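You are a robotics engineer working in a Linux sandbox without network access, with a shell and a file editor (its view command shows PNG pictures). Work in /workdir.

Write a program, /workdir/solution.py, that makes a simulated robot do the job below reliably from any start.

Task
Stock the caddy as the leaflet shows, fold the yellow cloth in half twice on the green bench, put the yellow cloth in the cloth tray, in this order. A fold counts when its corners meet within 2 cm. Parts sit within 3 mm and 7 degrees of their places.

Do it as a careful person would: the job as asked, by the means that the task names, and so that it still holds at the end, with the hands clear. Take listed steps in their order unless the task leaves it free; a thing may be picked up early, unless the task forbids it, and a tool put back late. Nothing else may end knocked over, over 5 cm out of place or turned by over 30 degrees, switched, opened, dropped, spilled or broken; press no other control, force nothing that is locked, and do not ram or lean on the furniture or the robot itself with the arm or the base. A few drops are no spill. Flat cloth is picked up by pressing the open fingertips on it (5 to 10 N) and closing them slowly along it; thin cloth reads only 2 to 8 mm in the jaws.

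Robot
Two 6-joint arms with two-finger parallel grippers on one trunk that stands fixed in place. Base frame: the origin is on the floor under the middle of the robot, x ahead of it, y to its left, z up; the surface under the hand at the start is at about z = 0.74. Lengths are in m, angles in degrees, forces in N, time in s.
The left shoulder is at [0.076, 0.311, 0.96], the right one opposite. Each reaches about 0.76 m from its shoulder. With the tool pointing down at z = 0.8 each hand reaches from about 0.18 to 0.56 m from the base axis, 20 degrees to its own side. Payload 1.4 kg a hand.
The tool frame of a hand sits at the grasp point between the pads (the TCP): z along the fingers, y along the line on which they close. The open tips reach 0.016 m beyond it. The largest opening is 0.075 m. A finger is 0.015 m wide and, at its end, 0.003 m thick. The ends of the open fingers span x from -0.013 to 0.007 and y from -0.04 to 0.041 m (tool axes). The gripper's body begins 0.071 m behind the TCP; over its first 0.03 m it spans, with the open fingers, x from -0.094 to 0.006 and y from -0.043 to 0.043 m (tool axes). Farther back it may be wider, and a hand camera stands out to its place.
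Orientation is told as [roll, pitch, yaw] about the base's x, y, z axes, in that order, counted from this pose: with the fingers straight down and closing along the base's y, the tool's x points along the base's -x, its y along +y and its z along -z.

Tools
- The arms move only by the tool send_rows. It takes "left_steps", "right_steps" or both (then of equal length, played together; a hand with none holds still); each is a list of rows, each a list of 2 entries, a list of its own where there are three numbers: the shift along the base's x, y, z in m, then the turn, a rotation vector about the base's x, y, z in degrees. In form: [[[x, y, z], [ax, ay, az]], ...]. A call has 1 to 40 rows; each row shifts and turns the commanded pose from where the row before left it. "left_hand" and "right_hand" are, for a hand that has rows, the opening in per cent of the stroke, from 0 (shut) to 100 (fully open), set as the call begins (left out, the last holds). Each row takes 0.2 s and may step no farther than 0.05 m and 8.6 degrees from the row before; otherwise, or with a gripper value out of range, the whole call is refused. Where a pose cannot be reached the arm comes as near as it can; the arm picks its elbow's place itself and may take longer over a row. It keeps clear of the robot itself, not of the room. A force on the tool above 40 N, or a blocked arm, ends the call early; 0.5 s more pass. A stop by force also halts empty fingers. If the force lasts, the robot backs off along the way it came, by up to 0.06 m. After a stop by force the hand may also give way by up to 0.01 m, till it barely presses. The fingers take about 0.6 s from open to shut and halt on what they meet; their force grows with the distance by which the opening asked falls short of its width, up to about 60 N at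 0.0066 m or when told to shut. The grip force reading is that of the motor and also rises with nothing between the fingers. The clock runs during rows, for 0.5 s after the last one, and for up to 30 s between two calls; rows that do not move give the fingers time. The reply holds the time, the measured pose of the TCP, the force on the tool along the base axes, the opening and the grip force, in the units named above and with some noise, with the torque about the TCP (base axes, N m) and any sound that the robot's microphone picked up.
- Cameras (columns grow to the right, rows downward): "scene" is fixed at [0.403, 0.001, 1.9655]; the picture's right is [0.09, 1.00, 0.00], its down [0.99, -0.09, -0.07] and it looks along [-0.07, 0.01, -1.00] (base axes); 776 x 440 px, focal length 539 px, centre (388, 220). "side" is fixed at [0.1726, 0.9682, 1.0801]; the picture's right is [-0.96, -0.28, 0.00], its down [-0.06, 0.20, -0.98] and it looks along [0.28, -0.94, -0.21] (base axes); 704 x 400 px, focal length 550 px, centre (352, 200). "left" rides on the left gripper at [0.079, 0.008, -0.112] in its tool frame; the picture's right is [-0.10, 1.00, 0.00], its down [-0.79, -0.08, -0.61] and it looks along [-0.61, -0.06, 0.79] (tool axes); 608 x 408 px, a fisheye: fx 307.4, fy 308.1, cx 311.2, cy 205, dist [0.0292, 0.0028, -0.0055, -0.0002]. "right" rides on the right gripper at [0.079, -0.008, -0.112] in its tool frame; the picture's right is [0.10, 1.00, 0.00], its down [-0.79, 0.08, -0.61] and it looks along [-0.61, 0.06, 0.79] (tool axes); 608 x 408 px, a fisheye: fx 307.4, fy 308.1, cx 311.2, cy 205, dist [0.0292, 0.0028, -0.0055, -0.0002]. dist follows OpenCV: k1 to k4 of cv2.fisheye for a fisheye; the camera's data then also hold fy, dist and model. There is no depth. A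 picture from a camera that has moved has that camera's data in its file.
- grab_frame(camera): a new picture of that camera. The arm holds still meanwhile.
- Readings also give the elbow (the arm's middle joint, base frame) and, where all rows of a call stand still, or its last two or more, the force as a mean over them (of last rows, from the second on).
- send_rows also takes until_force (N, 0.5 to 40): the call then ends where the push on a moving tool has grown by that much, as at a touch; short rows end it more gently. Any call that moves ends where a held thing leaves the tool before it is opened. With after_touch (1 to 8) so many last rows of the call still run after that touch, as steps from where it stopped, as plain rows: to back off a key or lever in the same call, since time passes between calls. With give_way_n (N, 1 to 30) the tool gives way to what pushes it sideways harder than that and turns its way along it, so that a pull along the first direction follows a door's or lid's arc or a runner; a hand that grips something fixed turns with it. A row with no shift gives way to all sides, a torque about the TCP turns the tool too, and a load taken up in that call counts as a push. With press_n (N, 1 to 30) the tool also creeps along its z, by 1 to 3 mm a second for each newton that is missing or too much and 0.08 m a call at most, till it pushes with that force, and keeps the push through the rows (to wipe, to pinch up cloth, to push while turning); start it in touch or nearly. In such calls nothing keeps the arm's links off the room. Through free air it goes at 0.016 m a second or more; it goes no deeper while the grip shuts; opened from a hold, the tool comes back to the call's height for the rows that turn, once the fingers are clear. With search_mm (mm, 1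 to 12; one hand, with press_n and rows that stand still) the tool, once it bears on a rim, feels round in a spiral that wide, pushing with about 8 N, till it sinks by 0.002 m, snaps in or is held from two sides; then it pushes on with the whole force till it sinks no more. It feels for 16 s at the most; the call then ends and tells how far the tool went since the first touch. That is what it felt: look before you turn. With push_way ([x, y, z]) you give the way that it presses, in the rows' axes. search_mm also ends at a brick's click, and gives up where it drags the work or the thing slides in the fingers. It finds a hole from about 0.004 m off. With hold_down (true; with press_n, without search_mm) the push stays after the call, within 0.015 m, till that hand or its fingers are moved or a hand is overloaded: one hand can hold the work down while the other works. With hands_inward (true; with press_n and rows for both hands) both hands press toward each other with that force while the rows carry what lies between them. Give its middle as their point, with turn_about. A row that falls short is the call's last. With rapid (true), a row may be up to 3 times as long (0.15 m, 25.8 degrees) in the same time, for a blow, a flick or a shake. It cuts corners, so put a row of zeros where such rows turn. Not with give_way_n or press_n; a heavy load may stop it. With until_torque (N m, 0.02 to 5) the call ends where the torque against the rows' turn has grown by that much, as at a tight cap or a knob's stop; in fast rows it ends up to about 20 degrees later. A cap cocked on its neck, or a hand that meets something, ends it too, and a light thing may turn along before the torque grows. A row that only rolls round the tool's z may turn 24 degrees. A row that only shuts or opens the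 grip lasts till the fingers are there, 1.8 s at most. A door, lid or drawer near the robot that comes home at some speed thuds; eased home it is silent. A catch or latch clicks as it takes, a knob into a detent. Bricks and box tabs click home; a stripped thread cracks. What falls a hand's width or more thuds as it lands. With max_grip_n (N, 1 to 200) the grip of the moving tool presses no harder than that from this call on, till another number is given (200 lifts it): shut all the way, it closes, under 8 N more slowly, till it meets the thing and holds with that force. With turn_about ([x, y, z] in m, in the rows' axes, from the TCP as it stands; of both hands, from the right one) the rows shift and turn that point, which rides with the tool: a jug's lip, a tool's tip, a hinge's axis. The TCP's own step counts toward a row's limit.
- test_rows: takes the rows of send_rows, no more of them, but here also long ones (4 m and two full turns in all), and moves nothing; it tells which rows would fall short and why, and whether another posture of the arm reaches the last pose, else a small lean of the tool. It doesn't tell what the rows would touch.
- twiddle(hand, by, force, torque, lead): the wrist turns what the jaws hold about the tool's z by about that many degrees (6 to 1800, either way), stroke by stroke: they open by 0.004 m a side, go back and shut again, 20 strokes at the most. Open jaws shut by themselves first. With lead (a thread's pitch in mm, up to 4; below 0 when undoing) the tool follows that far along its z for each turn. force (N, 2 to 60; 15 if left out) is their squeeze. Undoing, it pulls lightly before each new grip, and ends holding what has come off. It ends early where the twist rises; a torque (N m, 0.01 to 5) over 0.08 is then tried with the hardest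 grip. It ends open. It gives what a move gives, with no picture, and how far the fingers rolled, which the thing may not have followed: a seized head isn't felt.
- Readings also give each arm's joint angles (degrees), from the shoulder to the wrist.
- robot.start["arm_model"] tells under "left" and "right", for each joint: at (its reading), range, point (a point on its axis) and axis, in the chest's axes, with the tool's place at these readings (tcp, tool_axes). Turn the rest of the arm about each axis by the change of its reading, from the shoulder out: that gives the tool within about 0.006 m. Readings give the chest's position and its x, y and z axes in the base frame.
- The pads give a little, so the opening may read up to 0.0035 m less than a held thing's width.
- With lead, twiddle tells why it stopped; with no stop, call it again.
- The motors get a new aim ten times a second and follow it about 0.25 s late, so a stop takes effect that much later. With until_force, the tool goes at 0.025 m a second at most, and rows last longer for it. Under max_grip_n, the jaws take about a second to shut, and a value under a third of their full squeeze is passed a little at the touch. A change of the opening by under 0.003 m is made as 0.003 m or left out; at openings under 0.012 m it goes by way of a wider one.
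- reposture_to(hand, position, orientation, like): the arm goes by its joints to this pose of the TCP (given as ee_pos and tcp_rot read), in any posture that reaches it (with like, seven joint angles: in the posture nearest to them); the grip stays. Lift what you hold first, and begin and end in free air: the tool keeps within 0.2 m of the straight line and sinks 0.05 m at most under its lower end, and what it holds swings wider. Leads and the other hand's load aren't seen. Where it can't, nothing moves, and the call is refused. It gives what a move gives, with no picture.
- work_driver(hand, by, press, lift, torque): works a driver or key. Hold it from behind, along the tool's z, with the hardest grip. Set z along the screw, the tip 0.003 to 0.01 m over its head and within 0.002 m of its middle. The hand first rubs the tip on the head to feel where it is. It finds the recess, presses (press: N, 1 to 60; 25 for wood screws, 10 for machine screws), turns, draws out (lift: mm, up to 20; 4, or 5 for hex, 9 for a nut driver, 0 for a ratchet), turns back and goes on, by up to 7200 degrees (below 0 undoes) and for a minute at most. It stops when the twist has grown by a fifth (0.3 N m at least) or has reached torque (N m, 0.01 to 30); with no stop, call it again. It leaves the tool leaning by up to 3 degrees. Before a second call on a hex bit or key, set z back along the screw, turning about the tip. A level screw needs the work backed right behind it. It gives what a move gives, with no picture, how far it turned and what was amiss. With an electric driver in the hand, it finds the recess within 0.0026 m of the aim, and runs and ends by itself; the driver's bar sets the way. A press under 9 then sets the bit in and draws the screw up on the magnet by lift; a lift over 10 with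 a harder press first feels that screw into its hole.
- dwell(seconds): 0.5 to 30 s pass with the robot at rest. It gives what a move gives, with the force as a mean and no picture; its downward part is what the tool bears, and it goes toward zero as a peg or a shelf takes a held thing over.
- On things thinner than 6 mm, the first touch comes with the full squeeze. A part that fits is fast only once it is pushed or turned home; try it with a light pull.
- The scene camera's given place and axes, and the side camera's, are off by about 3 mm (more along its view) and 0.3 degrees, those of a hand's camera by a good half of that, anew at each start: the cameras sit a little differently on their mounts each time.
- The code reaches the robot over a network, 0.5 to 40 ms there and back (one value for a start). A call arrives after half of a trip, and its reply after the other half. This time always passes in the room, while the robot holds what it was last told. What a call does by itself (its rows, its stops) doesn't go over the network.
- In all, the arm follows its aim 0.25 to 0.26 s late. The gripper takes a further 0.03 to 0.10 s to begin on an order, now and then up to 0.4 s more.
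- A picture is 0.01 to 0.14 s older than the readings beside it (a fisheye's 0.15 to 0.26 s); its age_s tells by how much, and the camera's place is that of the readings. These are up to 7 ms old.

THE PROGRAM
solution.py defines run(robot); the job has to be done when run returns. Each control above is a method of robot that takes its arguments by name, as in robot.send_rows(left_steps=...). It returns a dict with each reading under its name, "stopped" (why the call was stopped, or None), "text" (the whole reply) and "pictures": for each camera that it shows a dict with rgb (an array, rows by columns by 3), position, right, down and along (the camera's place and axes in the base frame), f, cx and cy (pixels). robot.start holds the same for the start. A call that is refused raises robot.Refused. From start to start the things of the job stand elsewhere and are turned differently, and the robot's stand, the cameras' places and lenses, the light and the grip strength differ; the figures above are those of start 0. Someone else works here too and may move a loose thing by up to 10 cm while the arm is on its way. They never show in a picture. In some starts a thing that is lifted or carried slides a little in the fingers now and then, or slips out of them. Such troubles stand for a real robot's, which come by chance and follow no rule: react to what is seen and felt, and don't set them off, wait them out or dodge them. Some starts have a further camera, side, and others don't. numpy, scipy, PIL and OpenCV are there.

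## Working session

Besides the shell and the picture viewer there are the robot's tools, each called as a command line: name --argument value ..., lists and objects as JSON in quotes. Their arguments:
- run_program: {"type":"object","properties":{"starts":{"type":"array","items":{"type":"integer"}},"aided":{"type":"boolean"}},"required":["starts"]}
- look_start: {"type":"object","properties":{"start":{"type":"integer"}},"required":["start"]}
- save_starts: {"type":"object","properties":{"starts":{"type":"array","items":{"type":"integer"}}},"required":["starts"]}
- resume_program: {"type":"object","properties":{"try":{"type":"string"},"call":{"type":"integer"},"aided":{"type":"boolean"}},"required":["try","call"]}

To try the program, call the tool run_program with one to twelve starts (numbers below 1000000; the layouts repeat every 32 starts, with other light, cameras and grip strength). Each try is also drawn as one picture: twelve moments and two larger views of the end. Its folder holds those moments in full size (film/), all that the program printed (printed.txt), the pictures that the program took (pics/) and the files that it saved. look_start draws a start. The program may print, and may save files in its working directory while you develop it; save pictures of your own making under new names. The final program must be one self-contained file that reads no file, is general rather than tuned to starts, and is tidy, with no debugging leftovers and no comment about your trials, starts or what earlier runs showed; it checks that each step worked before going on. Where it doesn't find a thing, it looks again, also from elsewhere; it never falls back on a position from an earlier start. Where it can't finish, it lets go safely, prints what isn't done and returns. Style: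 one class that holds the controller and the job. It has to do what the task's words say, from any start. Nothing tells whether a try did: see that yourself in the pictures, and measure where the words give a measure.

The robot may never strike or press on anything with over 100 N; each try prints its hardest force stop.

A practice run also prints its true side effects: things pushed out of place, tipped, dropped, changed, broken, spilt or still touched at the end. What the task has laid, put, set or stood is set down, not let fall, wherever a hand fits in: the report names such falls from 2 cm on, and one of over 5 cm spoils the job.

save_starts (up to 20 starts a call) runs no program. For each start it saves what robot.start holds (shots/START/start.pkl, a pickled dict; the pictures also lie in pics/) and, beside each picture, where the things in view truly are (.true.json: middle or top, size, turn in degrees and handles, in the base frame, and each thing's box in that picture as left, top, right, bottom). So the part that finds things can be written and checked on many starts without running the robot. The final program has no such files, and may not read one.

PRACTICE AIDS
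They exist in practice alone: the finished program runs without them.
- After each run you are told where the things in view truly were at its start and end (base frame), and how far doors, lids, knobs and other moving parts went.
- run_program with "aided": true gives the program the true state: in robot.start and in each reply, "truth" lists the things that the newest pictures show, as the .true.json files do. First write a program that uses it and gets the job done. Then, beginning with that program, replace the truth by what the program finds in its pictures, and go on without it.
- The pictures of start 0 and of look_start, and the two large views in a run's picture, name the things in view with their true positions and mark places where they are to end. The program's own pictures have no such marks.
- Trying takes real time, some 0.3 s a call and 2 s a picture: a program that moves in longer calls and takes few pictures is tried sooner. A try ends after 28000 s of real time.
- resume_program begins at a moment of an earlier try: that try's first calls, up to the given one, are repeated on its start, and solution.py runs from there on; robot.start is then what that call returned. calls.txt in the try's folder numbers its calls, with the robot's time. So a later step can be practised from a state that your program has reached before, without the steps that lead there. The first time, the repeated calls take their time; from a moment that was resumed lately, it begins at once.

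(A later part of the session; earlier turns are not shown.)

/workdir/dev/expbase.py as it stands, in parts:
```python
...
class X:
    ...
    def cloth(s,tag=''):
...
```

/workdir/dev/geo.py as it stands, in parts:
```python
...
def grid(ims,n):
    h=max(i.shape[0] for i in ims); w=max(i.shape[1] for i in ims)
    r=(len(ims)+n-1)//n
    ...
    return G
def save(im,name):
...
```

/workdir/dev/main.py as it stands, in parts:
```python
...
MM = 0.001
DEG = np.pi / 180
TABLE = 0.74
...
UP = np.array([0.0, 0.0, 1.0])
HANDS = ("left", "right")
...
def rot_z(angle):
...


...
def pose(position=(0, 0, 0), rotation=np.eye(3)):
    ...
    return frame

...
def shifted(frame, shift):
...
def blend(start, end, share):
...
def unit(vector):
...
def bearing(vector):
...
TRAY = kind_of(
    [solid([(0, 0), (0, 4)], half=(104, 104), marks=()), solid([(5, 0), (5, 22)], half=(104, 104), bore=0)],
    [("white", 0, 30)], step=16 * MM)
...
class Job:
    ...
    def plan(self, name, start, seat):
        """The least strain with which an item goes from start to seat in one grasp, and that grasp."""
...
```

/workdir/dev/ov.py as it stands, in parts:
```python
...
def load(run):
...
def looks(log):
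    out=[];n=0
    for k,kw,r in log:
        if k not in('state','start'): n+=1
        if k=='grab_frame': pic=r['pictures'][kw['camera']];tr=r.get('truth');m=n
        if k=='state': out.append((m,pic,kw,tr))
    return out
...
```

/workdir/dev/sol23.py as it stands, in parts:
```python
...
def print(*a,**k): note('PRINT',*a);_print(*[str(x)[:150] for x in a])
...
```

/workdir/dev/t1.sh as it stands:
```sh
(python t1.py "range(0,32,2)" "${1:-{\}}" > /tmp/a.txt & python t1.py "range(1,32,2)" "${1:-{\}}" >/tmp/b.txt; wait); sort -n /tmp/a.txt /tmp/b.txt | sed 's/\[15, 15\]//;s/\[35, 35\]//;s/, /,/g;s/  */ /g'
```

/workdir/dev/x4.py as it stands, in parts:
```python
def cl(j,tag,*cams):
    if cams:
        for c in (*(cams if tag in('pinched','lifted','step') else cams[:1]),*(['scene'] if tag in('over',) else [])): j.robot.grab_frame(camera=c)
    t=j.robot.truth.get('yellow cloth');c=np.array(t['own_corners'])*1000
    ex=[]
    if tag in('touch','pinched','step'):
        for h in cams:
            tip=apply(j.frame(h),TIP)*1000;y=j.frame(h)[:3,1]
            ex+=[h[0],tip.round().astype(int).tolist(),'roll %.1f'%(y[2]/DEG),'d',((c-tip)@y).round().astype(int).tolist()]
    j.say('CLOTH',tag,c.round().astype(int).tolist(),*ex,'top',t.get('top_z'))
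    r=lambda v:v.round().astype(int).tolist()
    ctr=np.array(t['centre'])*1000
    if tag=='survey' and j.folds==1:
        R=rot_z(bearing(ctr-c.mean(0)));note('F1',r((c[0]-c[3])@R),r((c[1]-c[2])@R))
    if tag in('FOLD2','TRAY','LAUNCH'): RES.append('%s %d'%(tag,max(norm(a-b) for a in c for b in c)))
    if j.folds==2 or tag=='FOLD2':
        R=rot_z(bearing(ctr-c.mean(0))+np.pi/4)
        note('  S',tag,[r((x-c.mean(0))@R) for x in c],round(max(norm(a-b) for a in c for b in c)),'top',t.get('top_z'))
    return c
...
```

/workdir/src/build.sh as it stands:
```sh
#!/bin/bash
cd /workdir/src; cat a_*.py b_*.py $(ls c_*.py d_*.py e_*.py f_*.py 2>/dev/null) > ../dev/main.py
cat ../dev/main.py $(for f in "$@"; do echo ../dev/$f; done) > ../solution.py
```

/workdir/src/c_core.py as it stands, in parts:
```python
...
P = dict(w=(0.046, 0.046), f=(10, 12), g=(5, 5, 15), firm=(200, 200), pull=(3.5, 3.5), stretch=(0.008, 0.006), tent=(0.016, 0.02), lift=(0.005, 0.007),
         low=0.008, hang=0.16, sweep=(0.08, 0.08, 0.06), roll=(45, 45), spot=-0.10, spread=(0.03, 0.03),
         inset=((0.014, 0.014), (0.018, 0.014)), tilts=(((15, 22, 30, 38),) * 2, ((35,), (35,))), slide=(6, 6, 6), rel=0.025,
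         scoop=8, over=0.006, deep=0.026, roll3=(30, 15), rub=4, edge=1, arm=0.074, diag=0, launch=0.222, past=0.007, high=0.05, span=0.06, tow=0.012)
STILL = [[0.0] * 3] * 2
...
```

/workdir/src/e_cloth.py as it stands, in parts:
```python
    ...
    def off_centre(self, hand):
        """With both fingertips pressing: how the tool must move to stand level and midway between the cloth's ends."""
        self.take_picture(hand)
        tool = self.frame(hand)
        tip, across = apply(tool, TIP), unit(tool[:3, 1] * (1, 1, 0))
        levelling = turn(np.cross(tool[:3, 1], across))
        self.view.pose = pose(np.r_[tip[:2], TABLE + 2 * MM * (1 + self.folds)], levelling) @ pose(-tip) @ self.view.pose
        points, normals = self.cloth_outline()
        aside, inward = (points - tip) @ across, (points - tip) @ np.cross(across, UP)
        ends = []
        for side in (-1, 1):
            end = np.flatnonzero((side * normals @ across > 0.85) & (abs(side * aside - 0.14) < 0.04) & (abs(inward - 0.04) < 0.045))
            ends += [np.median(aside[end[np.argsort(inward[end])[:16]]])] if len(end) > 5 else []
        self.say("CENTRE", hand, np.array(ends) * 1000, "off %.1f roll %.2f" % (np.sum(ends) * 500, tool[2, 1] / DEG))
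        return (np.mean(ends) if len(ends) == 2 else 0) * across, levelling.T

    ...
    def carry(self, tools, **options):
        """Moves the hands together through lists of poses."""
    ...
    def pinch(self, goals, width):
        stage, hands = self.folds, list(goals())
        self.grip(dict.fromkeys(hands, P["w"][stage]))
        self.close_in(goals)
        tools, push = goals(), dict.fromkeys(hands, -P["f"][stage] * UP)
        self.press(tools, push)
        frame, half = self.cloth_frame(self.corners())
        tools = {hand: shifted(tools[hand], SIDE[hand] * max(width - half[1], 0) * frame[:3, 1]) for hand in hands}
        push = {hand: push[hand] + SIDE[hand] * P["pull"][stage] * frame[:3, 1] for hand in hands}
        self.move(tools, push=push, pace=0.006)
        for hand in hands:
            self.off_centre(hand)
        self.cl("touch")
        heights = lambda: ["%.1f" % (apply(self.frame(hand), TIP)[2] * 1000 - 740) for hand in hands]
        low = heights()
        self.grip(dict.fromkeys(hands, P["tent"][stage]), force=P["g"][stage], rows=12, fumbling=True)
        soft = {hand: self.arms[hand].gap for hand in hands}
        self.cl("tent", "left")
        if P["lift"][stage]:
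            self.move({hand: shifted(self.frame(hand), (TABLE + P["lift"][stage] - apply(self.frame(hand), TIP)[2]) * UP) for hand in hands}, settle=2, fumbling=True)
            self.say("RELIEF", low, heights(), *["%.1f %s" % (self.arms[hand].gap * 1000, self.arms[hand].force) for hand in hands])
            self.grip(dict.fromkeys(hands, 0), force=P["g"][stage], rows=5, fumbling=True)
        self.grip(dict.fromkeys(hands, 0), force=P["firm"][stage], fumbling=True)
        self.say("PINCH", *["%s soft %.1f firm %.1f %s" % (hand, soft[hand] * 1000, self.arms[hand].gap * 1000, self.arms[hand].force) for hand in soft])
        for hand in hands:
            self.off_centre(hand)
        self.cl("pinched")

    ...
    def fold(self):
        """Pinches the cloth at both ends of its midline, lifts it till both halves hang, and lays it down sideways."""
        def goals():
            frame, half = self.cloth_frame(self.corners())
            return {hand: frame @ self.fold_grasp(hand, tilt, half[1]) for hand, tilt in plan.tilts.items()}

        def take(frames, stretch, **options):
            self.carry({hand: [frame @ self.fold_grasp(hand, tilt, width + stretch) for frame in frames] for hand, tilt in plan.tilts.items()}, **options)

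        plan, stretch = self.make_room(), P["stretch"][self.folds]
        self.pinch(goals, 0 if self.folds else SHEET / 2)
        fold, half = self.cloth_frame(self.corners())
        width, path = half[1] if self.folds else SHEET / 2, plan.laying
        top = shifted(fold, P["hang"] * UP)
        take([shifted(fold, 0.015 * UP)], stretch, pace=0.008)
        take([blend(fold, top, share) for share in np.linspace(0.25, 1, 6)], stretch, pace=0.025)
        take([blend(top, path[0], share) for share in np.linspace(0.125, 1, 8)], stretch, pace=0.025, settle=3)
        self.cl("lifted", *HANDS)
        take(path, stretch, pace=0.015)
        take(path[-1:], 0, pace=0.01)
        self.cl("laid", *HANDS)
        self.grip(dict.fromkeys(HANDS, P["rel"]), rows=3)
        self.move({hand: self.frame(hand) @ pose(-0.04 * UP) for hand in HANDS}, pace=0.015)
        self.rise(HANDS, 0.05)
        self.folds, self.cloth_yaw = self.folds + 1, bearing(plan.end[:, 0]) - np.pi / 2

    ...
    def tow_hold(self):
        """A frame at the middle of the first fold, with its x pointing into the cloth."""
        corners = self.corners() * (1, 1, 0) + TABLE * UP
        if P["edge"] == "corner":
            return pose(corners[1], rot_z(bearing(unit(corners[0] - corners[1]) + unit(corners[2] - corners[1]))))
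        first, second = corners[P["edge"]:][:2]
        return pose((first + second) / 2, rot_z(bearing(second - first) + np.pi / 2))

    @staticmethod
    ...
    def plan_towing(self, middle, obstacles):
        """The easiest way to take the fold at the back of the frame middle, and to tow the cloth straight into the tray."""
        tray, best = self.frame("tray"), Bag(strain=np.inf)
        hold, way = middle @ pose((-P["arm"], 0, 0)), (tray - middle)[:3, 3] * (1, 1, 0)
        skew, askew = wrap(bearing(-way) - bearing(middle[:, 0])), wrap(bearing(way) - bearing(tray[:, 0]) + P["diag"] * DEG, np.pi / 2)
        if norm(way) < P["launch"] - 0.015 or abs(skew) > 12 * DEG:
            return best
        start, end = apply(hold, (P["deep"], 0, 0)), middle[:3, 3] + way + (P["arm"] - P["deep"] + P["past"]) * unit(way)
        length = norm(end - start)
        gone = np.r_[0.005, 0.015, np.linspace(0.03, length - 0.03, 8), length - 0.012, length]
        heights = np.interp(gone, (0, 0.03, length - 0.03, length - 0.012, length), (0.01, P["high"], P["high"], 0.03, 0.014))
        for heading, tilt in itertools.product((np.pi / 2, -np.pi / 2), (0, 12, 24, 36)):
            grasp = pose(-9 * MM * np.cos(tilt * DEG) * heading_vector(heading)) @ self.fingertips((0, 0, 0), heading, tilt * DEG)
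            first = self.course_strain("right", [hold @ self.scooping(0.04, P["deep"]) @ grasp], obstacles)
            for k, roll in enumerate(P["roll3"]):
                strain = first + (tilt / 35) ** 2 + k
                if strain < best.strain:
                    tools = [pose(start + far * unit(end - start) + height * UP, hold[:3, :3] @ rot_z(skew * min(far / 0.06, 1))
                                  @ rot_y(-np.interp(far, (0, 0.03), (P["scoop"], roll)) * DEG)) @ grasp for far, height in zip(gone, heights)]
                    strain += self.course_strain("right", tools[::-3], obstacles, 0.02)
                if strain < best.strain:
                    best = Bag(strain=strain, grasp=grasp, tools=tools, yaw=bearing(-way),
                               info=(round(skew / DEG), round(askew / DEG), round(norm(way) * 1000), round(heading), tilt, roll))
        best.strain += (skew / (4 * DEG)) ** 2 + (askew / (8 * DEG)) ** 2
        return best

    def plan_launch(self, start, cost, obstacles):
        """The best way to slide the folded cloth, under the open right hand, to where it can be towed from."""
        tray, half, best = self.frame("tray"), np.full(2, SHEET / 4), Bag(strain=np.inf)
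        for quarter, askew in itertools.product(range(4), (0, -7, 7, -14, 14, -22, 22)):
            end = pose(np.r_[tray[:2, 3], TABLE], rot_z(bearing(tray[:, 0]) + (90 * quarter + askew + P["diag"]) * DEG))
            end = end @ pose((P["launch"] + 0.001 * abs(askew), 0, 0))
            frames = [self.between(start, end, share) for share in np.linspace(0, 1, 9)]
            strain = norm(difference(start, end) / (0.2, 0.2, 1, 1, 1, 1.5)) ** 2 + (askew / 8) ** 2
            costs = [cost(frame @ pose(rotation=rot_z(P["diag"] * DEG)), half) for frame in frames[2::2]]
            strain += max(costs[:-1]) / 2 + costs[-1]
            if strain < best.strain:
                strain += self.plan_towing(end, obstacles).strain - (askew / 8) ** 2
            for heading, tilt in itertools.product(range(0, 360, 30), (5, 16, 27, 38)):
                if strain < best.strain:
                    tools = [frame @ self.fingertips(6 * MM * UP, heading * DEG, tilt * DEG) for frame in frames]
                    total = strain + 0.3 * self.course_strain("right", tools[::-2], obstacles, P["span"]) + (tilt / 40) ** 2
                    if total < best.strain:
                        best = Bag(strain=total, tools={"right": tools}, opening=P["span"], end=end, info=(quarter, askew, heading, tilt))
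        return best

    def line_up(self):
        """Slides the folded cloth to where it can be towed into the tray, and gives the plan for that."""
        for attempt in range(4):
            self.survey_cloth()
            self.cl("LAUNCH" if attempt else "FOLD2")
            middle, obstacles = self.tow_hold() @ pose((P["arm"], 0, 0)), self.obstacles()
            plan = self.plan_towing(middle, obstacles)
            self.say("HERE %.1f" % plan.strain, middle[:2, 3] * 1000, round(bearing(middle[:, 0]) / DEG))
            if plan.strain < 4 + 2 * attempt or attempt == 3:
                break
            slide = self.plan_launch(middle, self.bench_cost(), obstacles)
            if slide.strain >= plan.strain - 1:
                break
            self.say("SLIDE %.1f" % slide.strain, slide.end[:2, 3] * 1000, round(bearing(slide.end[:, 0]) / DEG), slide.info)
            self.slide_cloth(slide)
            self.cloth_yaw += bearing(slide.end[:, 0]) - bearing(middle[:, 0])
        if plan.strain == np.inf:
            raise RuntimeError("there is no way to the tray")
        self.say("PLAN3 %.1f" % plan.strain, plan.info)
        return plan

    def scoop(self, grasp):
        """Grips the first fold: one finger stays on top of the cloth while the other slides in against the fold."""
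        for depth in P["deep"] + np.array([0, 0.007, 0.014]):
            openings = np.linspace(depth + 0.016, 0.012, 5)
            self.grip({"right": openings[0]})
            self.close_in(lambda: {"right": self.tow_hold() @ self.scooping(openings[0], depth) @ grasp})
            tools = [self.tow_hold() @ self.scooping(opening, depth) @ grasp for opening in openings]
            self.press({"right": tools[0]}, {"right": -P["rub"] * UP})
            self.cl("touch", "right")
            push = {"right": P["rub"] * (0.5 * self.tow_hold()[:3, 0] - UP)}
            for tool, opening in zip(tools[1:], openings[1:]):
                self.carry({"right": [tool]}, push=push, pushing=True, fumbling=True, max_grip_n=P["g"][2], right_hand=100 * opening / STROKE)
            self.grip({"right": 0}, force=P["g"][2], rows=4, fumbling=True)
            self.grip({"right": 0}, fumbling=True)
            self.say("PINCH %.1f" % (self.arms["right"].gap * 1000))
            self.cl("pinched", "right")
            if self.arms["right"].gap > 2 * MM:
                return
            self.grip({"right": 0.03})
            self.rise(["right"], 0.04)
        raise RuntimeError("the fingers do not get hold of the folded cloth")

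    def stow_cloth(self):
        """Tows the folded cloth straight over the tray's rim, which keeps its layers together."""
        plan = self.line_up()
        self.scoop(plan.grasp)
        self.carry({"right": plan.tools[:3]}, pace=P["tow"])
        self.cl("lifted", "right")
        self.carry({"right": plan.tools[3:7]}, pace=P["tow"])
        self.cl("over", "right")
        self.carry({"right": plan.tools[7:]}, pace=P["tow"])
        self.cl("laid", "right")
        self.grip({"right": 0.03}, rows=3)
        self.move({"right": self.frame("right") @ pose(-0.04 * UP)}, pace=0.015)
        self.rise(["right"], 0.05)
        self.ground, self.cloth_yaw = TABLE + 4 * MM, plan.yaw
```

View /workdir/v/a.png

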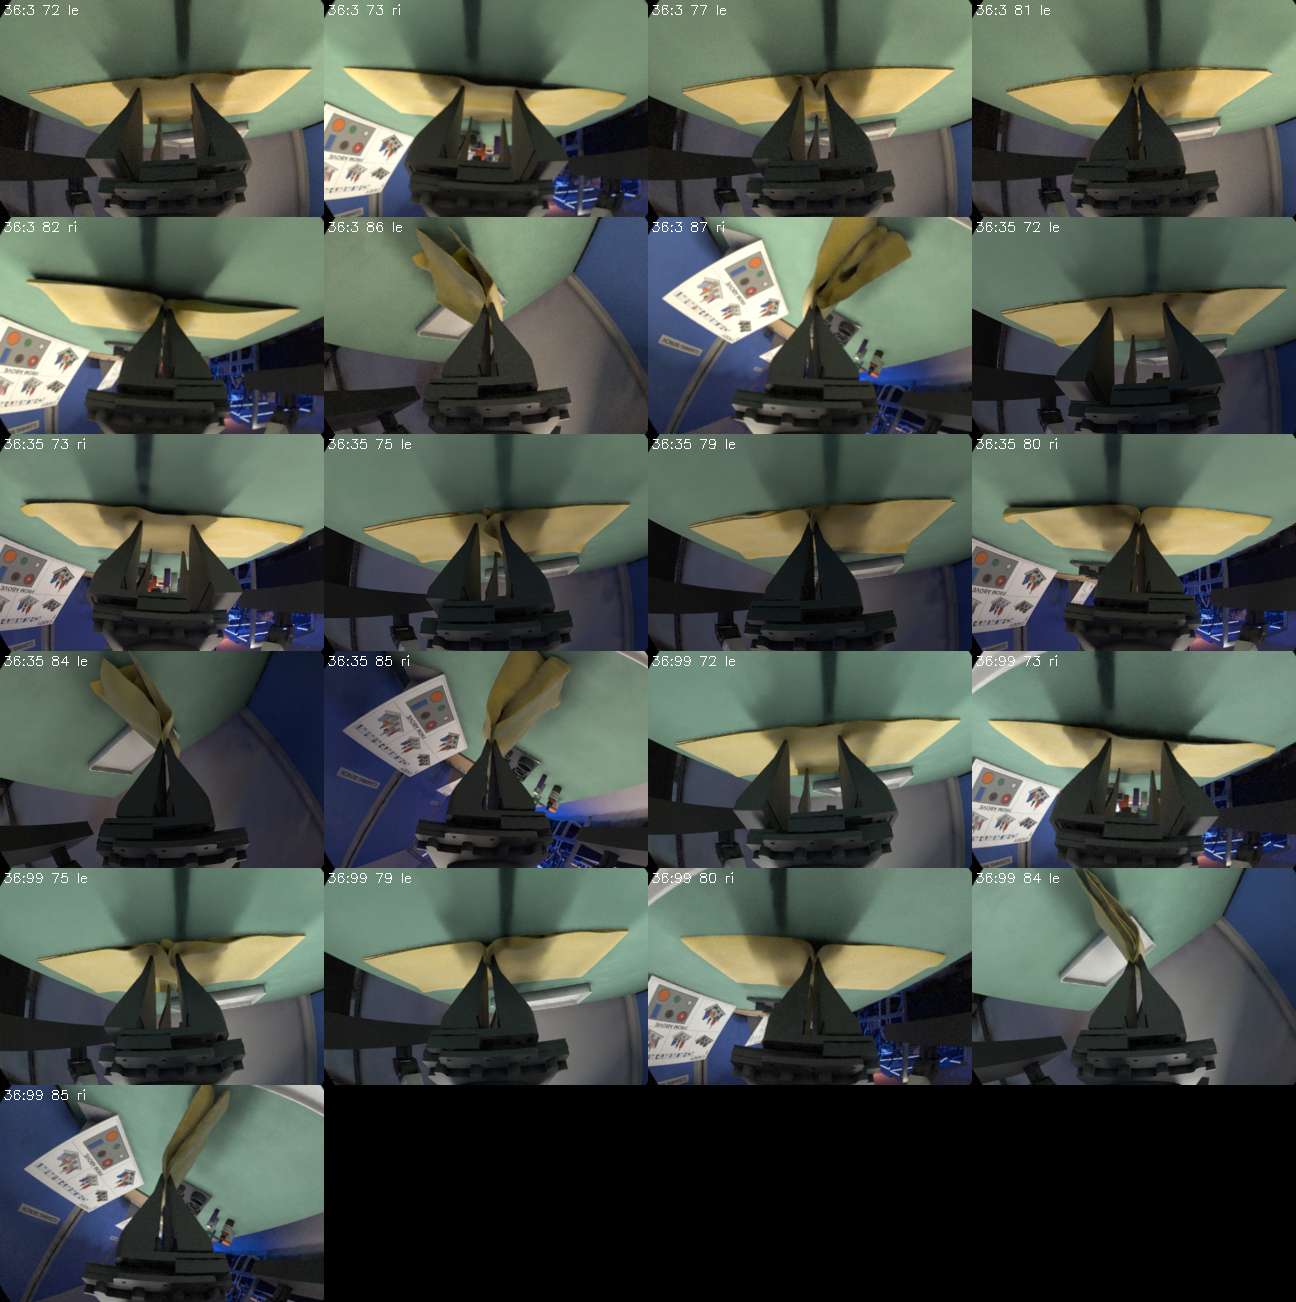

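```bash
cd /workdir/dev; cat > tents.py <<'E'
# left-hand crops round the fingertips in fold 2: python tents.py "35:3 36:3"
from ov import *
import re
ims=[];hand=sys.argv[2] if len(sys.argv)>2 else 'left'
for run in sys.argv[1].split():
    a,b=run.split(':');T=open('/workdir/runs/%03d_start%s/log.txt'%(int(a),b)).read()
    T=T[[m.start() for m in re.finditer('PLAN ',T)][1]:]
    ns=[int(x) for x in re.findall(r'\[(\d+) \d+\] (?:CENTRE %s|CLOTH tent|CLOTH raised)'%hand,T)][:4]
    res=re.search(r'S FOLD2.*\] (\d+) top',T);n=0
    for k,kw,r in load(run):
        if k not in('state','start'): n+=1
        if k=='grab_frame' and n in ns and kw['camera']==hand:
            im=cv2.resize(r['pictures'][hand]['rgb'][95:235,235:395],(216,189),interpolation=cv2.INTER_CUBIC);im=np.ascontiguousarray((255*(im/255.)**.65).astype(np.uint8))
            cv2.putText(im,'%s %d: %s'%(run,n,res and res.group(1)),(3,14),0,.45,(255,0,0),1);ims.append(im)
geo.save(geo.grid(ims,6),'a')
E
python tents.py "36:3 36:35 36:67 36:99 36:39 36:7 36:10 36:42 36:19 36:51 36:29 36:61"
```

```text
(no output)
```

View /workdir/v/a.png

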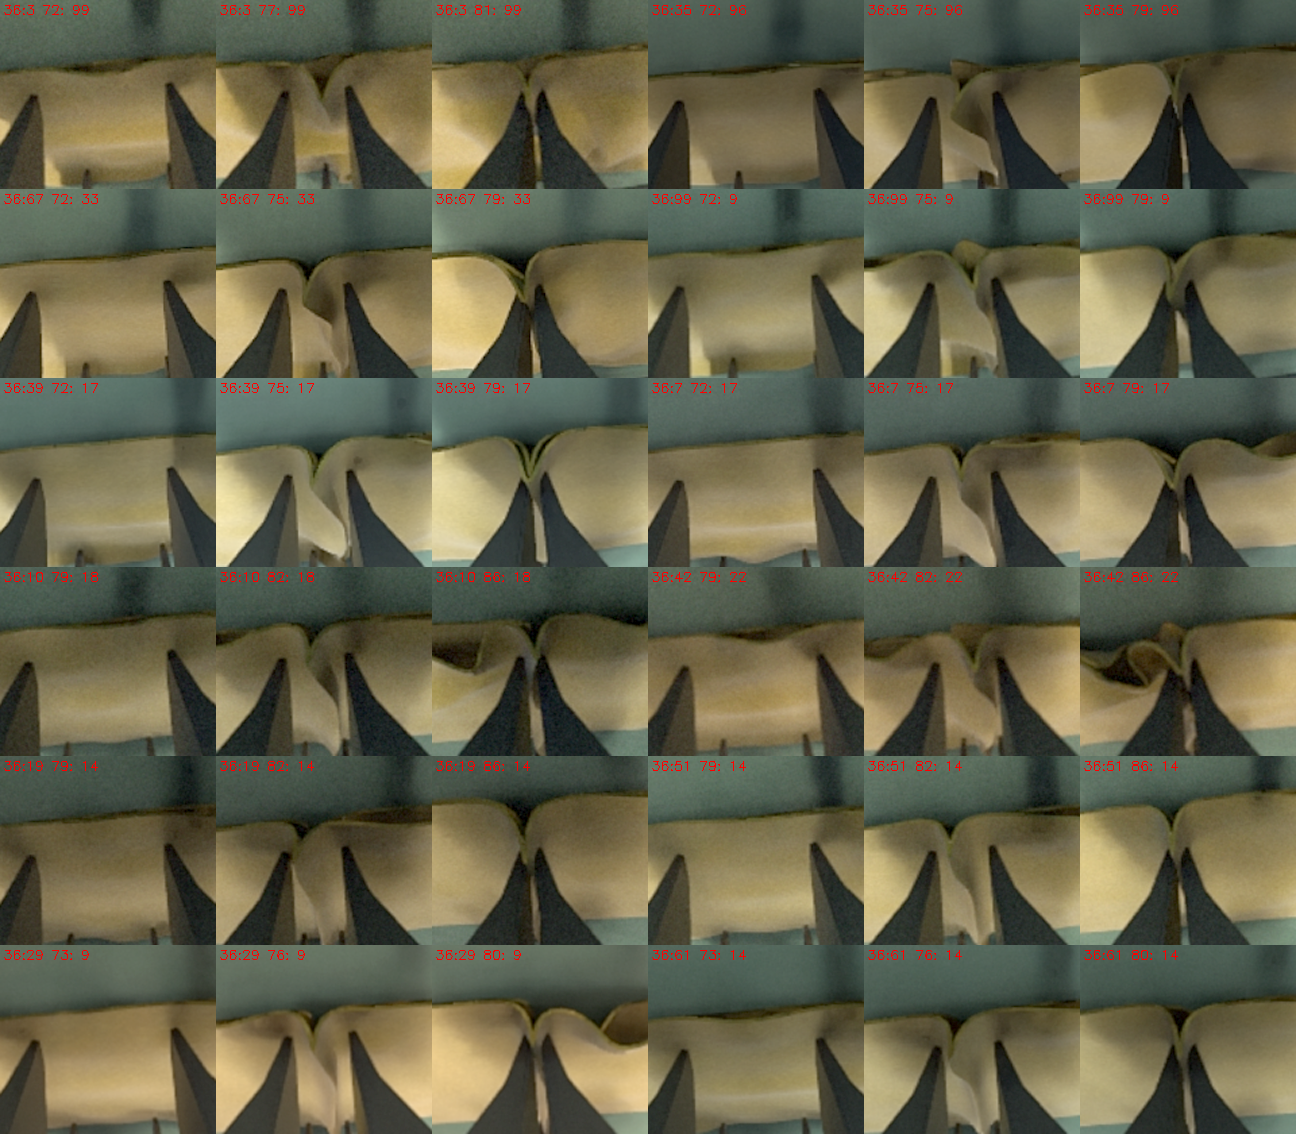

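```bash
cd /workdir/dev; cat > tab3.py <<'E'
import re,sys,glob,numpy as np
for run in sys.argv[1:]:
  for d in sorted(glob.glob('/workdir/runs/%03d_start*'%int(run)),key=lambda d:(int(d.split('start')[1])%32,d)):
    L=open(d+'/log.txt').read().split('\n')
    k=[i for i,l in enumerate(L) if 'PLAN ' in l]
    if len(k)<2: continue
    L=L[k[1]:];g=lambda p:[l for l in L if p in l]
    if not g('S FOLD2'): continue
    C=lambda t:np.array(eval(re.search(r'(\[\[.*?\]\])',g('CLOTH '+t)[0]).group(1)))
    c0=C('touch');x=(c0[3]+c0[2]-c0[0]-c0[1]).astype(float)
    far=c0[:,0]>c0[:,0].mean();x=c0[far].mean(0)-c0[~far].mean(0);x/=np.linalg.norm(x)
    o=np.lexsort((c0[:,2],far))
    print(run,'%3s'%d.split('start')[1],'near b,t far b,t',o,*['%s %s'%(t,((C(t)-c0)@x)[o].round().astype(int)) for t in('tent','pinched')],'lifted z',C('lifted')[o,2]-740,re.search(r'\] (\d+) top',g('S FOLD2')[0]).group(1))
E
python tab3.py 35 36
```

```text
35   3 near b,t far b,t [0 3 1 2] tent [ 13  13 -13 -14] pinched [ 12  12 -13 -14] lifted z [11 14 10 19] 13
35  35 near b,t far b,t [0 3 1 2] tent [ 13  13 -15 -15] pinched [ 13  11 -26 -24] lifted z [24 22 35 43] 13
35  67 near b,t far b,t [0 3 1 2] tent [ 17  16 -15 -16] pinched [ 13  12 -18 -19] lifted z [20 21 19 35] 16
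35  99 near b,t far b,t [0 3 1 2] tent [ 10   9 -14 -14] pinched [ 13  23 -18 -18] lifted z [15 25 20 26] 12
35  39 near b,t far b,t [0 3 1 2] tent [ 13  13 -14 -14] pinched [ 11  11 -22 -21] lifted z [15 15 22 23] 11
35  10 near b,t far b,t [0 3 1 2] tent [ 12  12 -16 -16] pinched [ 13  14 -20 -19] lifted z [18 18 23 24] 9
35  42 near b,t far b,t [0 3 1 2] tent [ 13  14 -13 -13] pinched [ 17  18 -14 -15] lifted z [12 16 13 25] 13
35  19 near b,t far b,t [0 3 1 2] tent [ 18  19 -16 -16] pinched [ 13  13 -22 -35] lifted z [ 5 15  5 52] 64
35  51 near b,t far b,t [0 3 1 2] tent [ 15  15 -11 -11] pinched [ 14  14 -18 -16] lifted z [16 12  6 18] 29
35  29 near b,t far b,t [0 3 1 2] tent [ 17  17 -20 -24] pinched [ 18  19 -17 -21] lifted z [21 25 23 33] 18
35  61 near b,t far b,t [0 3 1 2] tent [ 16  17 -12 -13] pinched [ 14  15 -11 -15] lifted z [22 20 19 29] 38
36   3 near b,t far b,t [0 3 1 2] tent [13 12 -2 -4] pinched [ 13  17  -3 -10] lifted z [ 1 16  2 27] 99
36  35 near b,t far b,t [0 3 1 2] tent [ 13  12 -15 -14] pinched [  6   8 -12 -19] lifted z [ 1 22  1 33] 96
36  67 near b,t far b,t [0 3 1 2] tent [ 13  13 -13 -13] pinched [ 12  14 -13 -17] lifted z [28 23 21 36] 33
36  99 near b,t far b,t [0 3 1 2] tent [ 11  12 -15 -15] pinched [ 10  10 -23 -23] lifted z [17 18 16 27] 9
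36  39 near b,t far b,t [0 3 1 2] tent [ 15  15 -12 -12] pinched [ 15  14 -15 -15] lifted z [13 14 12 21] 17
36   7 near b,t far b,t [0 3 1 2] tent [ 14  15 -13 -14] pinched [ 16  16 -18 -18] lifted z [25 20 26 34] 17
36  10 near b,t far b,t [0 3 1 2] tent [ 15  16 -12 -13] pinched [ 17  25 -18 -19] lifted z [19 27 23 28] 18
36  42 near b,t far b,t [0 3 1 2] tent [ 14  13 -14 -14] pinched [ 21  41 -17 -16] lifted z [15 28 15 21] 22
36  19 near b,t far b,t [0 3 1 2] tent [ 17  15 -15 -15] pinched [ 20  21 -15 -14] lifted z [10 12  8 18] 14
36  51 near b,t far b,t [0 3 1 2] tent [ 15  14 -15 -15] pinched [ 15  15 -17 -17] lifted z [11 14 11 27] 14
36  29 near b,t far b,t [0 3 1 2] tent [ 15  15 -12 -13] pinched [ 12  12 -23 -22] lifted z [24 23 31 36] 9
36  61 near b,t far b,t [0 3 1 2] tent [ 16  14 -15 -15] pinched [ 19  17 -15 -16] lifted z [19 21 19 33] 14
```

```bash
cd /workdir/dev; grep -A8 "PINCH left" ../runs/036_start67/log.txt | tail -9 | cut -c1-420; cat >> tab3.py <<'E'
    l=C('lifted')[o];y=np.cross([0,0,1],x);print('        lifted x',((l-l.mean(0))@x).round().astype(int),'y',((l-l.mean(0))@y).round().astype(int),'laid y',((C('laid')[o]-C('laid').mean(0))@y).round().astype(int),'x',((C('laid')[o]-C('laid').mean(0))@x).round().astype(int))
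E
python tab3.py 35 36 | paste - - | sed 's/near b,t far b,t .0 3 1 2. tent.*lifted z/z/;s/\t */ /'
```

```text
[78 146] PINCH left soft 20.4 firm 2.6 [ 3.4 -1.3 -1.6] right soft 19.4 firm 2.6 [0.1 0.3 1.3]
[79 146] CENTRE left [-123.6  132.3] off 4.4 roll -0.42
[80 146] CENTRE right [-112.   126.7] off 7.4 roll -0.49
[80 146] CLOTH pinched [[339, 101, 741], [610, 84, 741], [605, 86, 743], [339, 98, 743]] top 0.766
[85 152] CLOTH lifted [[603, 65, 768], [604, 34, 761], [606, 46, 776], [569, 60, 763]] top 0.908
[88 158] CLOTH laid [[520, 76, 743], [533, 47, 745], [520, 57, 746], [514, 74, 741]] top 0.765
    TEXT send_rows None ["right hand out of reach, approached as far as the arm can: row 1 (row 1: the arm can't take that pose from this posture; short by 0.0 m and 4.0 degrees)"]
[95 175] look scene 1.1s cad 0.81/0.80/0.5; tra 0.76/0.75/1.3; tis 0.89/0.88/0.3; dro 0.92/0.86/0.5; air 0.97/0.92/0.7; fin 0.89/0.83/0.2; swa 0.94/0.88/0.4; ins 0.86/0.80/0.6
[95 175] SIGHT scene 8 [372.1  57.8] [381.6 -85.2] [531.8 -95.4] [521.6  71.7]
35   3 z [11 14 10 19] 13 lifted x [-1 -4  2  3] y [ 4  1 -6  1] laid y [ 3  2 -5  0] x [ 0 -6  4  2]
35  35 z [24 22 35 43] 13 lifted x [-11 -18  14  15] y [-3 -9  2 10] laid y [-4 -5  4  6] x [ 3 -4  1  0]
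35  67 z [20 21 19 35] 16 lifted x [ -1 -22  10  14] y [ 4  2 -8  2] laid y [ 2  3 -6  1] x [ 4 -5  7 -6]
35  99 z [15 25 20 26] 12 lifted x [-5 -8  3  9] y [ 0  0 -2  2] laid y [-1  1 -1  1] x [ 4 -8  3  0]
35  39 z [15 15 22 23] 11 lifted x [-5 -8  0 13] y [ 4  1 -2 -2] laid y [ 4  2 -2 -4] x [ 1 -5  1  3]
35  10 z [18 18 23 24] 9 lifted x [  2 -10   4   4] y [ 1 -3  3 -1] laid y [-1 -1  2 -1] x [ 3 -6  2  2]
35  42 z [12 16 13 25] 13 lifted x [ -5 -18  11  12] y [ 1 -1 -4  3] laid y [-1  1 -2  2] x [ 4 -7  5 -2]
35  19 z [ 5 15  5 52] 64 lifted x [ 1 -8  5  3] y [-18  -6  -8  33] laid y [-18  -7  -9  35] x [ 12  -1  15 -25]
35  51 z [16 12  6 18] 29 lifted x [ -5 -13   6  13] y [  5   4 -10   1] laid y [ 5  4 -9  0] x [-10 -11  13   8]
35  29 z [21 25 23 33] 18 lifted x [ -5 -19   8  16] y [ 2  1  0 -2] laid y [-2  3 -1 -1] x [  4 -11   6   0]
35  61 z [22 20 19 29] 38 lifted x [-10 -16  12  14] y [ 9  2 -7 -4] laid y [ 12  11 -18  -5] x [-2 -8 13 -2]
36   3 z [ 1 16  2 27] 99 lifted x [-45 -18  45  19] y [ -3  45 -76  34] laid y [-15  34 -51  32] x [-12 -11  36 -14]
36  35 z [ 1 22  1 33] 96 lifted x [-35   0   5  30] y [-21  18 -25  28] laid y [-27  26 -39  39] x [  3 -19  37 -21]
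36  67 z [28 23 21 36] 33 lifted x [  7 -27   9  11] y [ 14   8 -17  -5] laid y [ 12  10 -16  -7] x [-2 -8 12 -2]
36  99 z [17 18 16 27] 9 lifted x [  2 -10   4   4] y [ 3  1 -5  1] laid y [ 1  0 -3  2] x [ 1 -4  4 -2]
36  39 z [13 14 12 21] 17 lifted x [  3 -17   5   9] y [-6 -6  4  8] laid y [-7 -8  6  8] x [ 0 -4  4  0]
36   7 z [25 20 26 34] 17 lifted x [ -8 -23  14  17] y [ 5 -2 -4  1] laid y [ 3  2 -5  0] x [ 0 -7  7  0]
36  10 z [19 27 23 28] 18 lifted x [-11 -20  15  16] y [ 3  4 -5 -1] laid y [ 1  5 -5 -1] x [  2 -10   6   2]
36  42 z [15 28 15 21] 22 lifted x [  3 -17   5   8] y [ 0  4 -1 -3] laid y [ 0  5 -3 -2] x [  5 -14   7   3]
36  19 z [10 12  8 18] 14 lifted x [-1 -4  2  4] y [ 2 -2 -1  1] laid y [ 1  2 -2 -1] x [ 2 -6  5 -1]
36  51 z [11 14 11 27] 14 lifted x [ -1 -13   5   9] y [-2 -1 -4  7] laid y [-2  1 -4  4] x [ 4 -5  6 -5]
36  29 z [24 23 31 36] 9 lifted x [ -3 -12   6   8] y [ 1 -2  0  1] laid y [ 0  0 -1  0] x [ 2 -5  3  0]
36  61 z [19 21 19 33] 14 lifted x [-1 -5  2  4] y [ 1 -1 -5  5] laid y [ 0  1 -5  4] x [ 3 -4  6 -6]
```

```bash
cd /workdir/dev; python pv.py "[('36:3',[58,69,73,82]),('36:35',[58,69,73,80]),('36:67',[58,69,73,80]),('36:99',[58,69,73,80]),('36:7',[58,69,73,80])]" "w=324,s=.2,crop=(40,40,568,394)"
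```

```text
20
```

View /workdir/v/a.png

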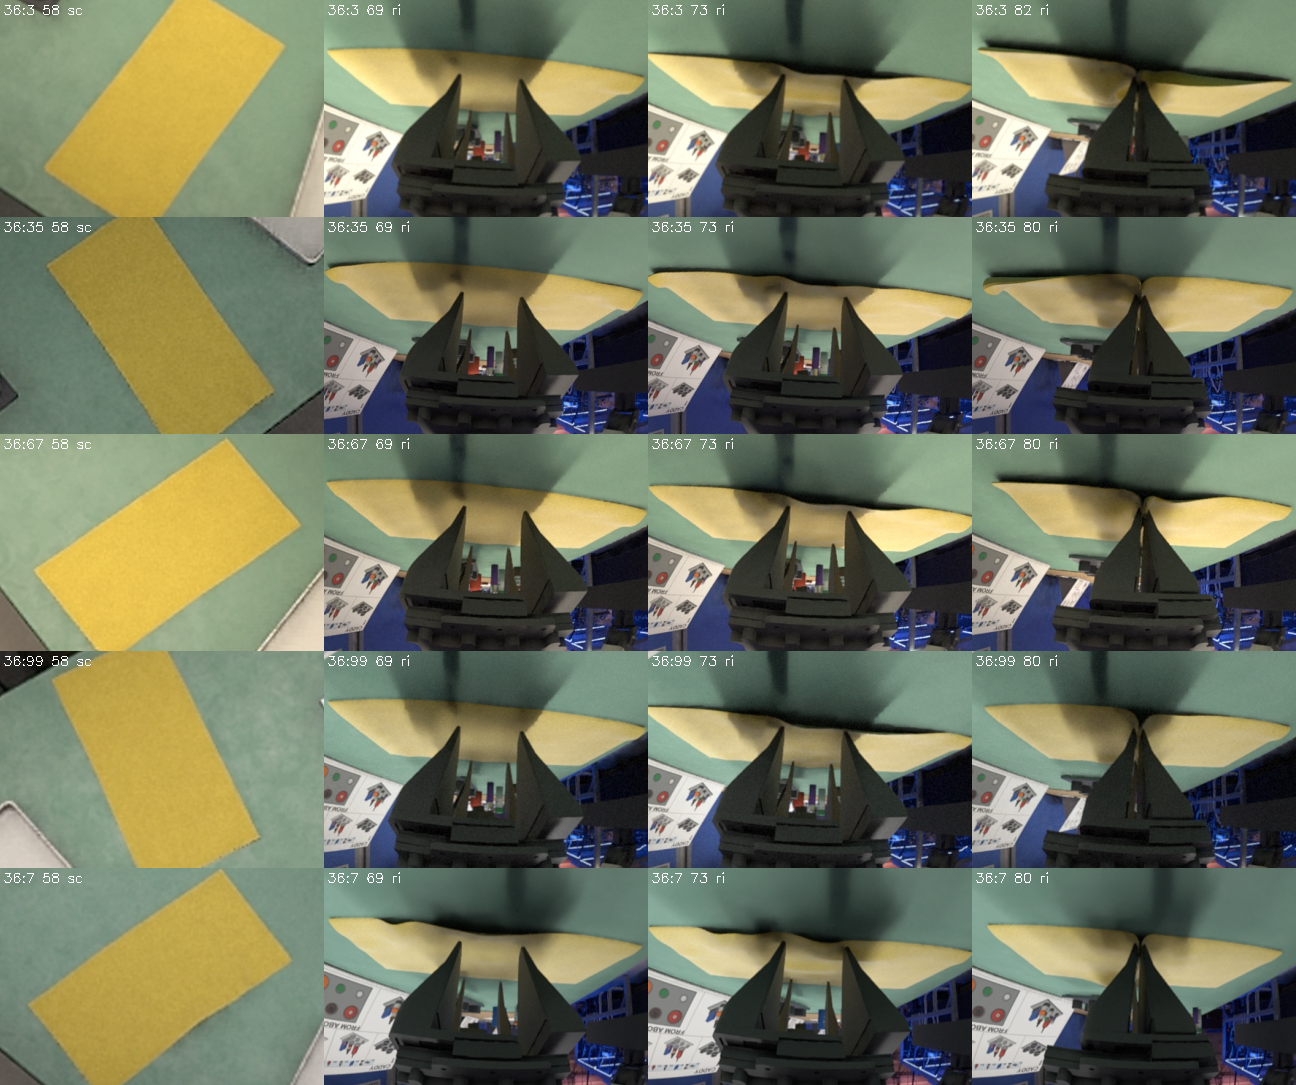

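```bash
cd /workdir/dev; cat > moved.py <<'E'
from ov import *
for run in sys.argv[1:]:
    last={};n=0
    for k,kw,r in load(run):
        if k not in('state','start'): n+=1
        if r is None or k not in('grab_frame','start'): continue
        for t in r.get('truth') or []:
            if t['name'] in('yellow cloth','green bench'): continue
            p=np.array(t.get('centre',t.get('top')))[:2]
            if t['name'] in last and norm(p-last[t['name']][1])>.006: print(run,t['name'],last[t['name']][0],n,last[t['name']][1],p,'L',np.round(r.get('left_ee_pos',0),2),'R',np.round(r.get('right_ee_pos',0),2))
            last[t['name']]=(n,p)
E
python moved.py 36:35 36:42; grep -n "PLAN3\|PINCH\|SLIDE\|HERE" ../runs/036_start35/log.txt | tail -8; grep "PINCH\|PLAN3\|  S " ../runs/036_start19/log.txt | tail -12
```

```text
36:35 cloth tray 125 127 [ 0.537 -0.241] [ 0.551 -0.289] L 0 R 0
36:35 cloth tray 128 130 [ 0.551 -0.289] [ 0.578 -0.379] L 0 R 0
36:42 finger cot jar 53 58 [0.405 0.234] [0.446 0.29 ] L 0 R 0
77:[78 142] PINCH left soft 19.4 firm 2.0 [ 3.1  0.1 -0.8] right soft 19.4 firm 2.6 [ 0.6 -0.1  0.9]
87:[93 165] HERE inf [479.2 -10.6] 78
88:[93 165] SLIDE 1.6 [487.  -21.2] 103 (1, 0, 300, 16)
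93:[100 186] HERE 6.1 [483.8 -25.4] 95
94:[100 186] SLIDE 1.6 [487.2 -21.3] 103 (1, 0, 300, 16)
99:[107 206] HERE 3.2 [481.9 -28. ] 99
100:[107 206] PLAN3 3.2 (5, 2, 217, -2, 24, 30)
109:[122 224] PINCH 2.3
  S FOLD2 [[-2, 1, -1], [2, 6, 1], [1, -1, 3], [-1, -7, -3]] 14 top 0.754
  S LAUNCH [[-1, 2, -1], [2, 6, 1], [1, -1, 3], [-1, -7, -3]] 13 top 0.754
[108 229] PLAN3 1.9 (3, 2, 224, -2, 12, 30)
  S touch [[-1, 2, -1], [2, 6, 1], [1, -1, 3], [-1, -7, -3]] 13 top 0.754
[124 249] PINCH 1.7
  S pinched [[-1, 1, -1], [2, 5, 1], [1, -1, 3], [-1, -6, -3]] 12 top 0.758
  S touch [[-1, 1, -1], [1, 5, 1], [1, -1, 3], [-1, -6, -3]] 12 top 0.754
[142 266] PINCH 2.0
  S pinched [[-6, -2, -2], [-3, 3, 2], [14, 9, 2], [-6, -9, -3]] 27 top 0.786
  S touch [[-5, 0, -2], [-1, 4, 2], [10, 5, 2], [-4, -9, -3]] 19 top 0.758
[160 283] PINCH 2.0
  S pinched [[-6, -1, -2], [-3, 3, 2], [15, 8, 2], [-6, -10, -3]] 29 top 0.767
```

```bash
cd /workdir/src; python - <<'E'
s=open('e_cloth.py').read()
s=s.replace('''        take([blend(fold, top, share) for share in np.linspace(0.25, 1, 6)], stretch, pace=0.025)
''','''        for height in (0.03, 0.055) if self.folds else ():
            take([shifted(fold, height * UP)], stretch, pace=0.015, settle=2)
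            for hand in HANDS:
                self.off_centre(hand)
            self.cl("raised", "scene")
        take([blend(fold, top, share) for share in np.linspace(0.4, 1, 5)], stretch, pace=0.025)
''')
s=s.replace('''        self.cl("tent", "left")''','''        self.cl("tent", *(HANDS if stage else ()))''')
# the closed corner only
s=s.replace('''        """A frame at the middle of the first fold, with its x pointing into the cloth."""
        corners = self.corners() * (1, 1, 0) + TABLE * UP
        if P["edge"] == "corner":
            return pose(corners[1], rot_z(bearing(unit(corners[0] - corners[1]) + unit(corners[2] - corners[1]))))
        first, second = corners[P["edge"]:][:2]
        return pose((first + second) / 2, rot_z(bearing(second - first) + np.pi / 2))
''','''        """A frame at the corner where both folds meet, with its x along the cloth's diagonal."""
        corners = self.corners() * (1, 1, 0) + TABLE * UP
        return pose(corners[1], rot_z(bearing(unit(corners[0] - corners[1]) + unit(corners[2] - corners[1]))))

    @staticmethod
    def run_up(askew):
        """How far from the tray's middle the cloth's must be, this far off its diagonal, to leave room for a finger."""
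        return P["arm"] + 0.032 + TRAY.half[0] / np.cos(np.pi / 4 - abs(askew))
''')
s=s.replace('bearing(tray[:, 0]) + P["diag"] * DEG, np.pi / 2)','bearing(tray[:, 0]) + np.pi / 4, np.pi / 2)').replace('norm(way) < P["launch"] - 0.015','norm(way) < self.run_up(askew) - 0.012')
s=s.replace('(askew / (8 * DEG)) ** 2','(askew / (16 * DEG)) ** 2').replace('(0, -7, 7, -14, 14, -22, 22)','(0, -10, 10, -20, 20, -28, 28)').replace('(askew / 8) ** 2','(askew / 16) ** 2')
s=s.replace('askew + P["diag"]) * DEG','askew + 45) * DEG').replace('pose((P["launch"] + 0.001 * abs(askew), 0, 0))','pose((self.run_up(askew * DEG), 0, 0))').replace('rot_z(P["diag"] * DEG)','rot_z(np.pi / 4)')
s=s.replace('if plan.strain < 4 + 2 * attempt or','if plan.strain < 6 + 2 * attempt or').replace('self.arms["right"].gap > 2 * MM','self.arms["right"].gap > 1.2 * MM')
s=s.replace('TABLE + 2 * MM * (1 + self.folds)], levelling)','max(tip[2], TABLE + 2 * MM * (1 + self.folds)) if tip[2] > TABLE + 0.02 else TABLE + 2 * MM * (1 + self.folds)], levelling)').replace('(abs(side * aside - 0.14) < 0.04)','(abs(side * aside - 0.12) < 0.06)')
open('e_cloth.py','w').write(s)
c=open('c_core.py').read()
c=c.replace('deep=0.026, roll3=(30, 15), rub=4, edge=1, arm=0.074, diag=0, launch=0.222, past=0.007,','deep=0.034, roll3=(30, 15), rub=4, arm=0.105, past=0.016,')
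open('c_core.py','w').write(c)
s=open('../dev/x4.py').read()
s=s.replace("tag in('pinched','lifted','step')","tag in('pinched','lifted','tent')").replace("if tag in('touch','pinched','step'):\n        for h in cams:","if tag in('touch','pinched','raised'):\n        for h in HANDS if j.folds<2 else cams:").replace(",*(['scene'] if tag in('over',) else [])","")
open('../dev/x4.py','w').write(s)
s=open('e_cloth.py').read()
s=s.replace('''        self.cl("lifted", "right")
''','').replace('''        self.cl("over", "right")
''','').replace('''        self.carry({"right": plan.tools[:3]}, pace=P["tow"])
        self.carry({"right": plan.tools[3:7]}, pace=P["tow"])
        self.carry({"right": plan.tools[7:]}, pace=P["tow"])
        self.cl("laid", "right")
''','''        self.carry({"right": plan.tools}, pace=P["tow"])
''')
open('e_cloth.py','w').write(s)
E
cd ../dev; ../src/build.sh; FROM=2 ./t1.sh
```

```text
0 e185 S 2.7 [ 382 -142] 98 (0,0,330,5) P3 1.6 (0,0,291,-2,24,30) 2s
1 e235 S 5.3 [634 -73] 70 (3,20,330,38) P3 3.4 (0,20,257,-2,24,30) 2s
2 e235 S 1.9 [526 23] 68 (3,0,330,27) P3 1.2 (0,0,291,-2,0,30) 2s
3 e285 S 5.0 [595 9] 77 (3,20,330,38) P3 3.4 (0,20,257,-2,24,30) 2s
4 e185 S 3.6 [604 -61] 72 (3,10,300,27) P3 2.2 (0,10,270,-2,24,30) 2s
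5 e285 S 5.3 [ 627 -248] 76 (3,10,300,27) P3 2.8 (0,10,270,-2,36,30) 5s
6 e235 S 5.2 [ 369 -220] 99 (0,-10,330,5) P3 3.5 (0,-10,270,-2,12,15) 2s
7 e235 S 2.2 [584 -74] 56 (3,0,330,27) P3 1.2 (0,0,291,-2,12,30) 3s
8 e185 S 2.0 [ 551 -204] 60 (3,0,330,16) P3 0.9 (0,0,291,-2,12,30) 2s
9 e235 S 3.8 [ 609 -102] 37 (3,0,0,27) P3 2.6 (0,0,291,-2,0,15) 3s
10 e335 S 5.9 [ 653 -173] 72 (3,20,330,38) P3 3.3 (0,20,257,-2,24,30) 5s
11 e185 S 2.9 [ 626 -120] 52 (3,0,330,27) P3 1.3 (0,0,291,-2,12,30) 2s
12 e235 S 3.9 [ 590 -132] 49 (3,10,330,27) P3 2.6 (0,10,270,-2,24,30) 2s
13 e185 S 6.0 [ 627 -352] 29 (3,0,330,27) P3 2.2 (0,0,291,-2,0,15) 2s
14 e235 S 4.7 [ 654 -154] 62 (3,10,330,38) P3 2.2 (0,10,270,-2,24,30) 2s
15 e235 S 4.3 [ 554 -159] 93 (3,10,330,16) P3 2.9 (0,10,270,-2,36,30) 2s
16 e235 S 9.1 [ 638 -293] 76 (0,-20,300,27) P3 6.0 (0,-20,257,-2,36,15) 1s
17 e235 S 3.7 [ 608 -146] 60 (3,10,330,27) P3 2.2 (0,10,270,-2,24,30) 5s
18 e235 S 2.2 [593 -60] 61 (3,0,330,27) P3 1.2 (0,0,291,-2,12,30) 2s
19 e335 S 4.8 [487 -63] 100 (0,-20,330,5) P3 4.1 (0,-20,257,-2,12,15) 4s
20 e285 S 2.2 [573 -81] 81 (3,0,330,27) P3 1.1 (0,0,291,-2,12,30) 2s
21 e335 S 3.7 [456 -48] 112 (0,0,300,5) P3 2.9 (0,0,291,-2,36,15) 2s
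22 e235 S 5.4 [ 369 -196] 105 (0,-10,300,5) P3 3.7 (0,-10,270,-2,12,15) 2s
23 e285 S 5.8 [ 634 -257] 52 (3,20,330,27) P3 3.3 (0,20,257,-2,24,30) 2s
24 e285 S 2.9 [610 -43] 59 (3,0,330,38) P3 1.4 (0,0,291,-2,12,30) 5s
25 e185 S 1.8 [527 -19] 59 (3,0,330,16) P3 1.2 (0,0,291,-2,0,30) 2s
26 e235 S 2.9 [ 619 -187] 48 (3,0,330,27) P3 1.1 (0,0,291,-2,12,30) 2s
27 e185 S 1.6 [ 484 -203] 78 (3,0,330,5) P3 1.1 (0,0,291,-2,12,30) 2s
28 e235 S 3.1 [ 424 -167] 99 (0,0,300,5) P3 2.1 (0,0,291,-2,24,15) 1s
29 e235 S 3.6 [ 601 -114] 76 (3,10,330,27) P3 2.1 (0,10,270,-2,24,30) 2s
30 e235 S 6.7 [ 500 -112] 104 (0,-20,330,5) P3 5.6 (0,-20,257,-2,24,15) 2s
31 e185 S 1.5 [448 26] 72 (3,0,330,16) P3 1.1 (0,0,291,-2,0,30) 2s
```

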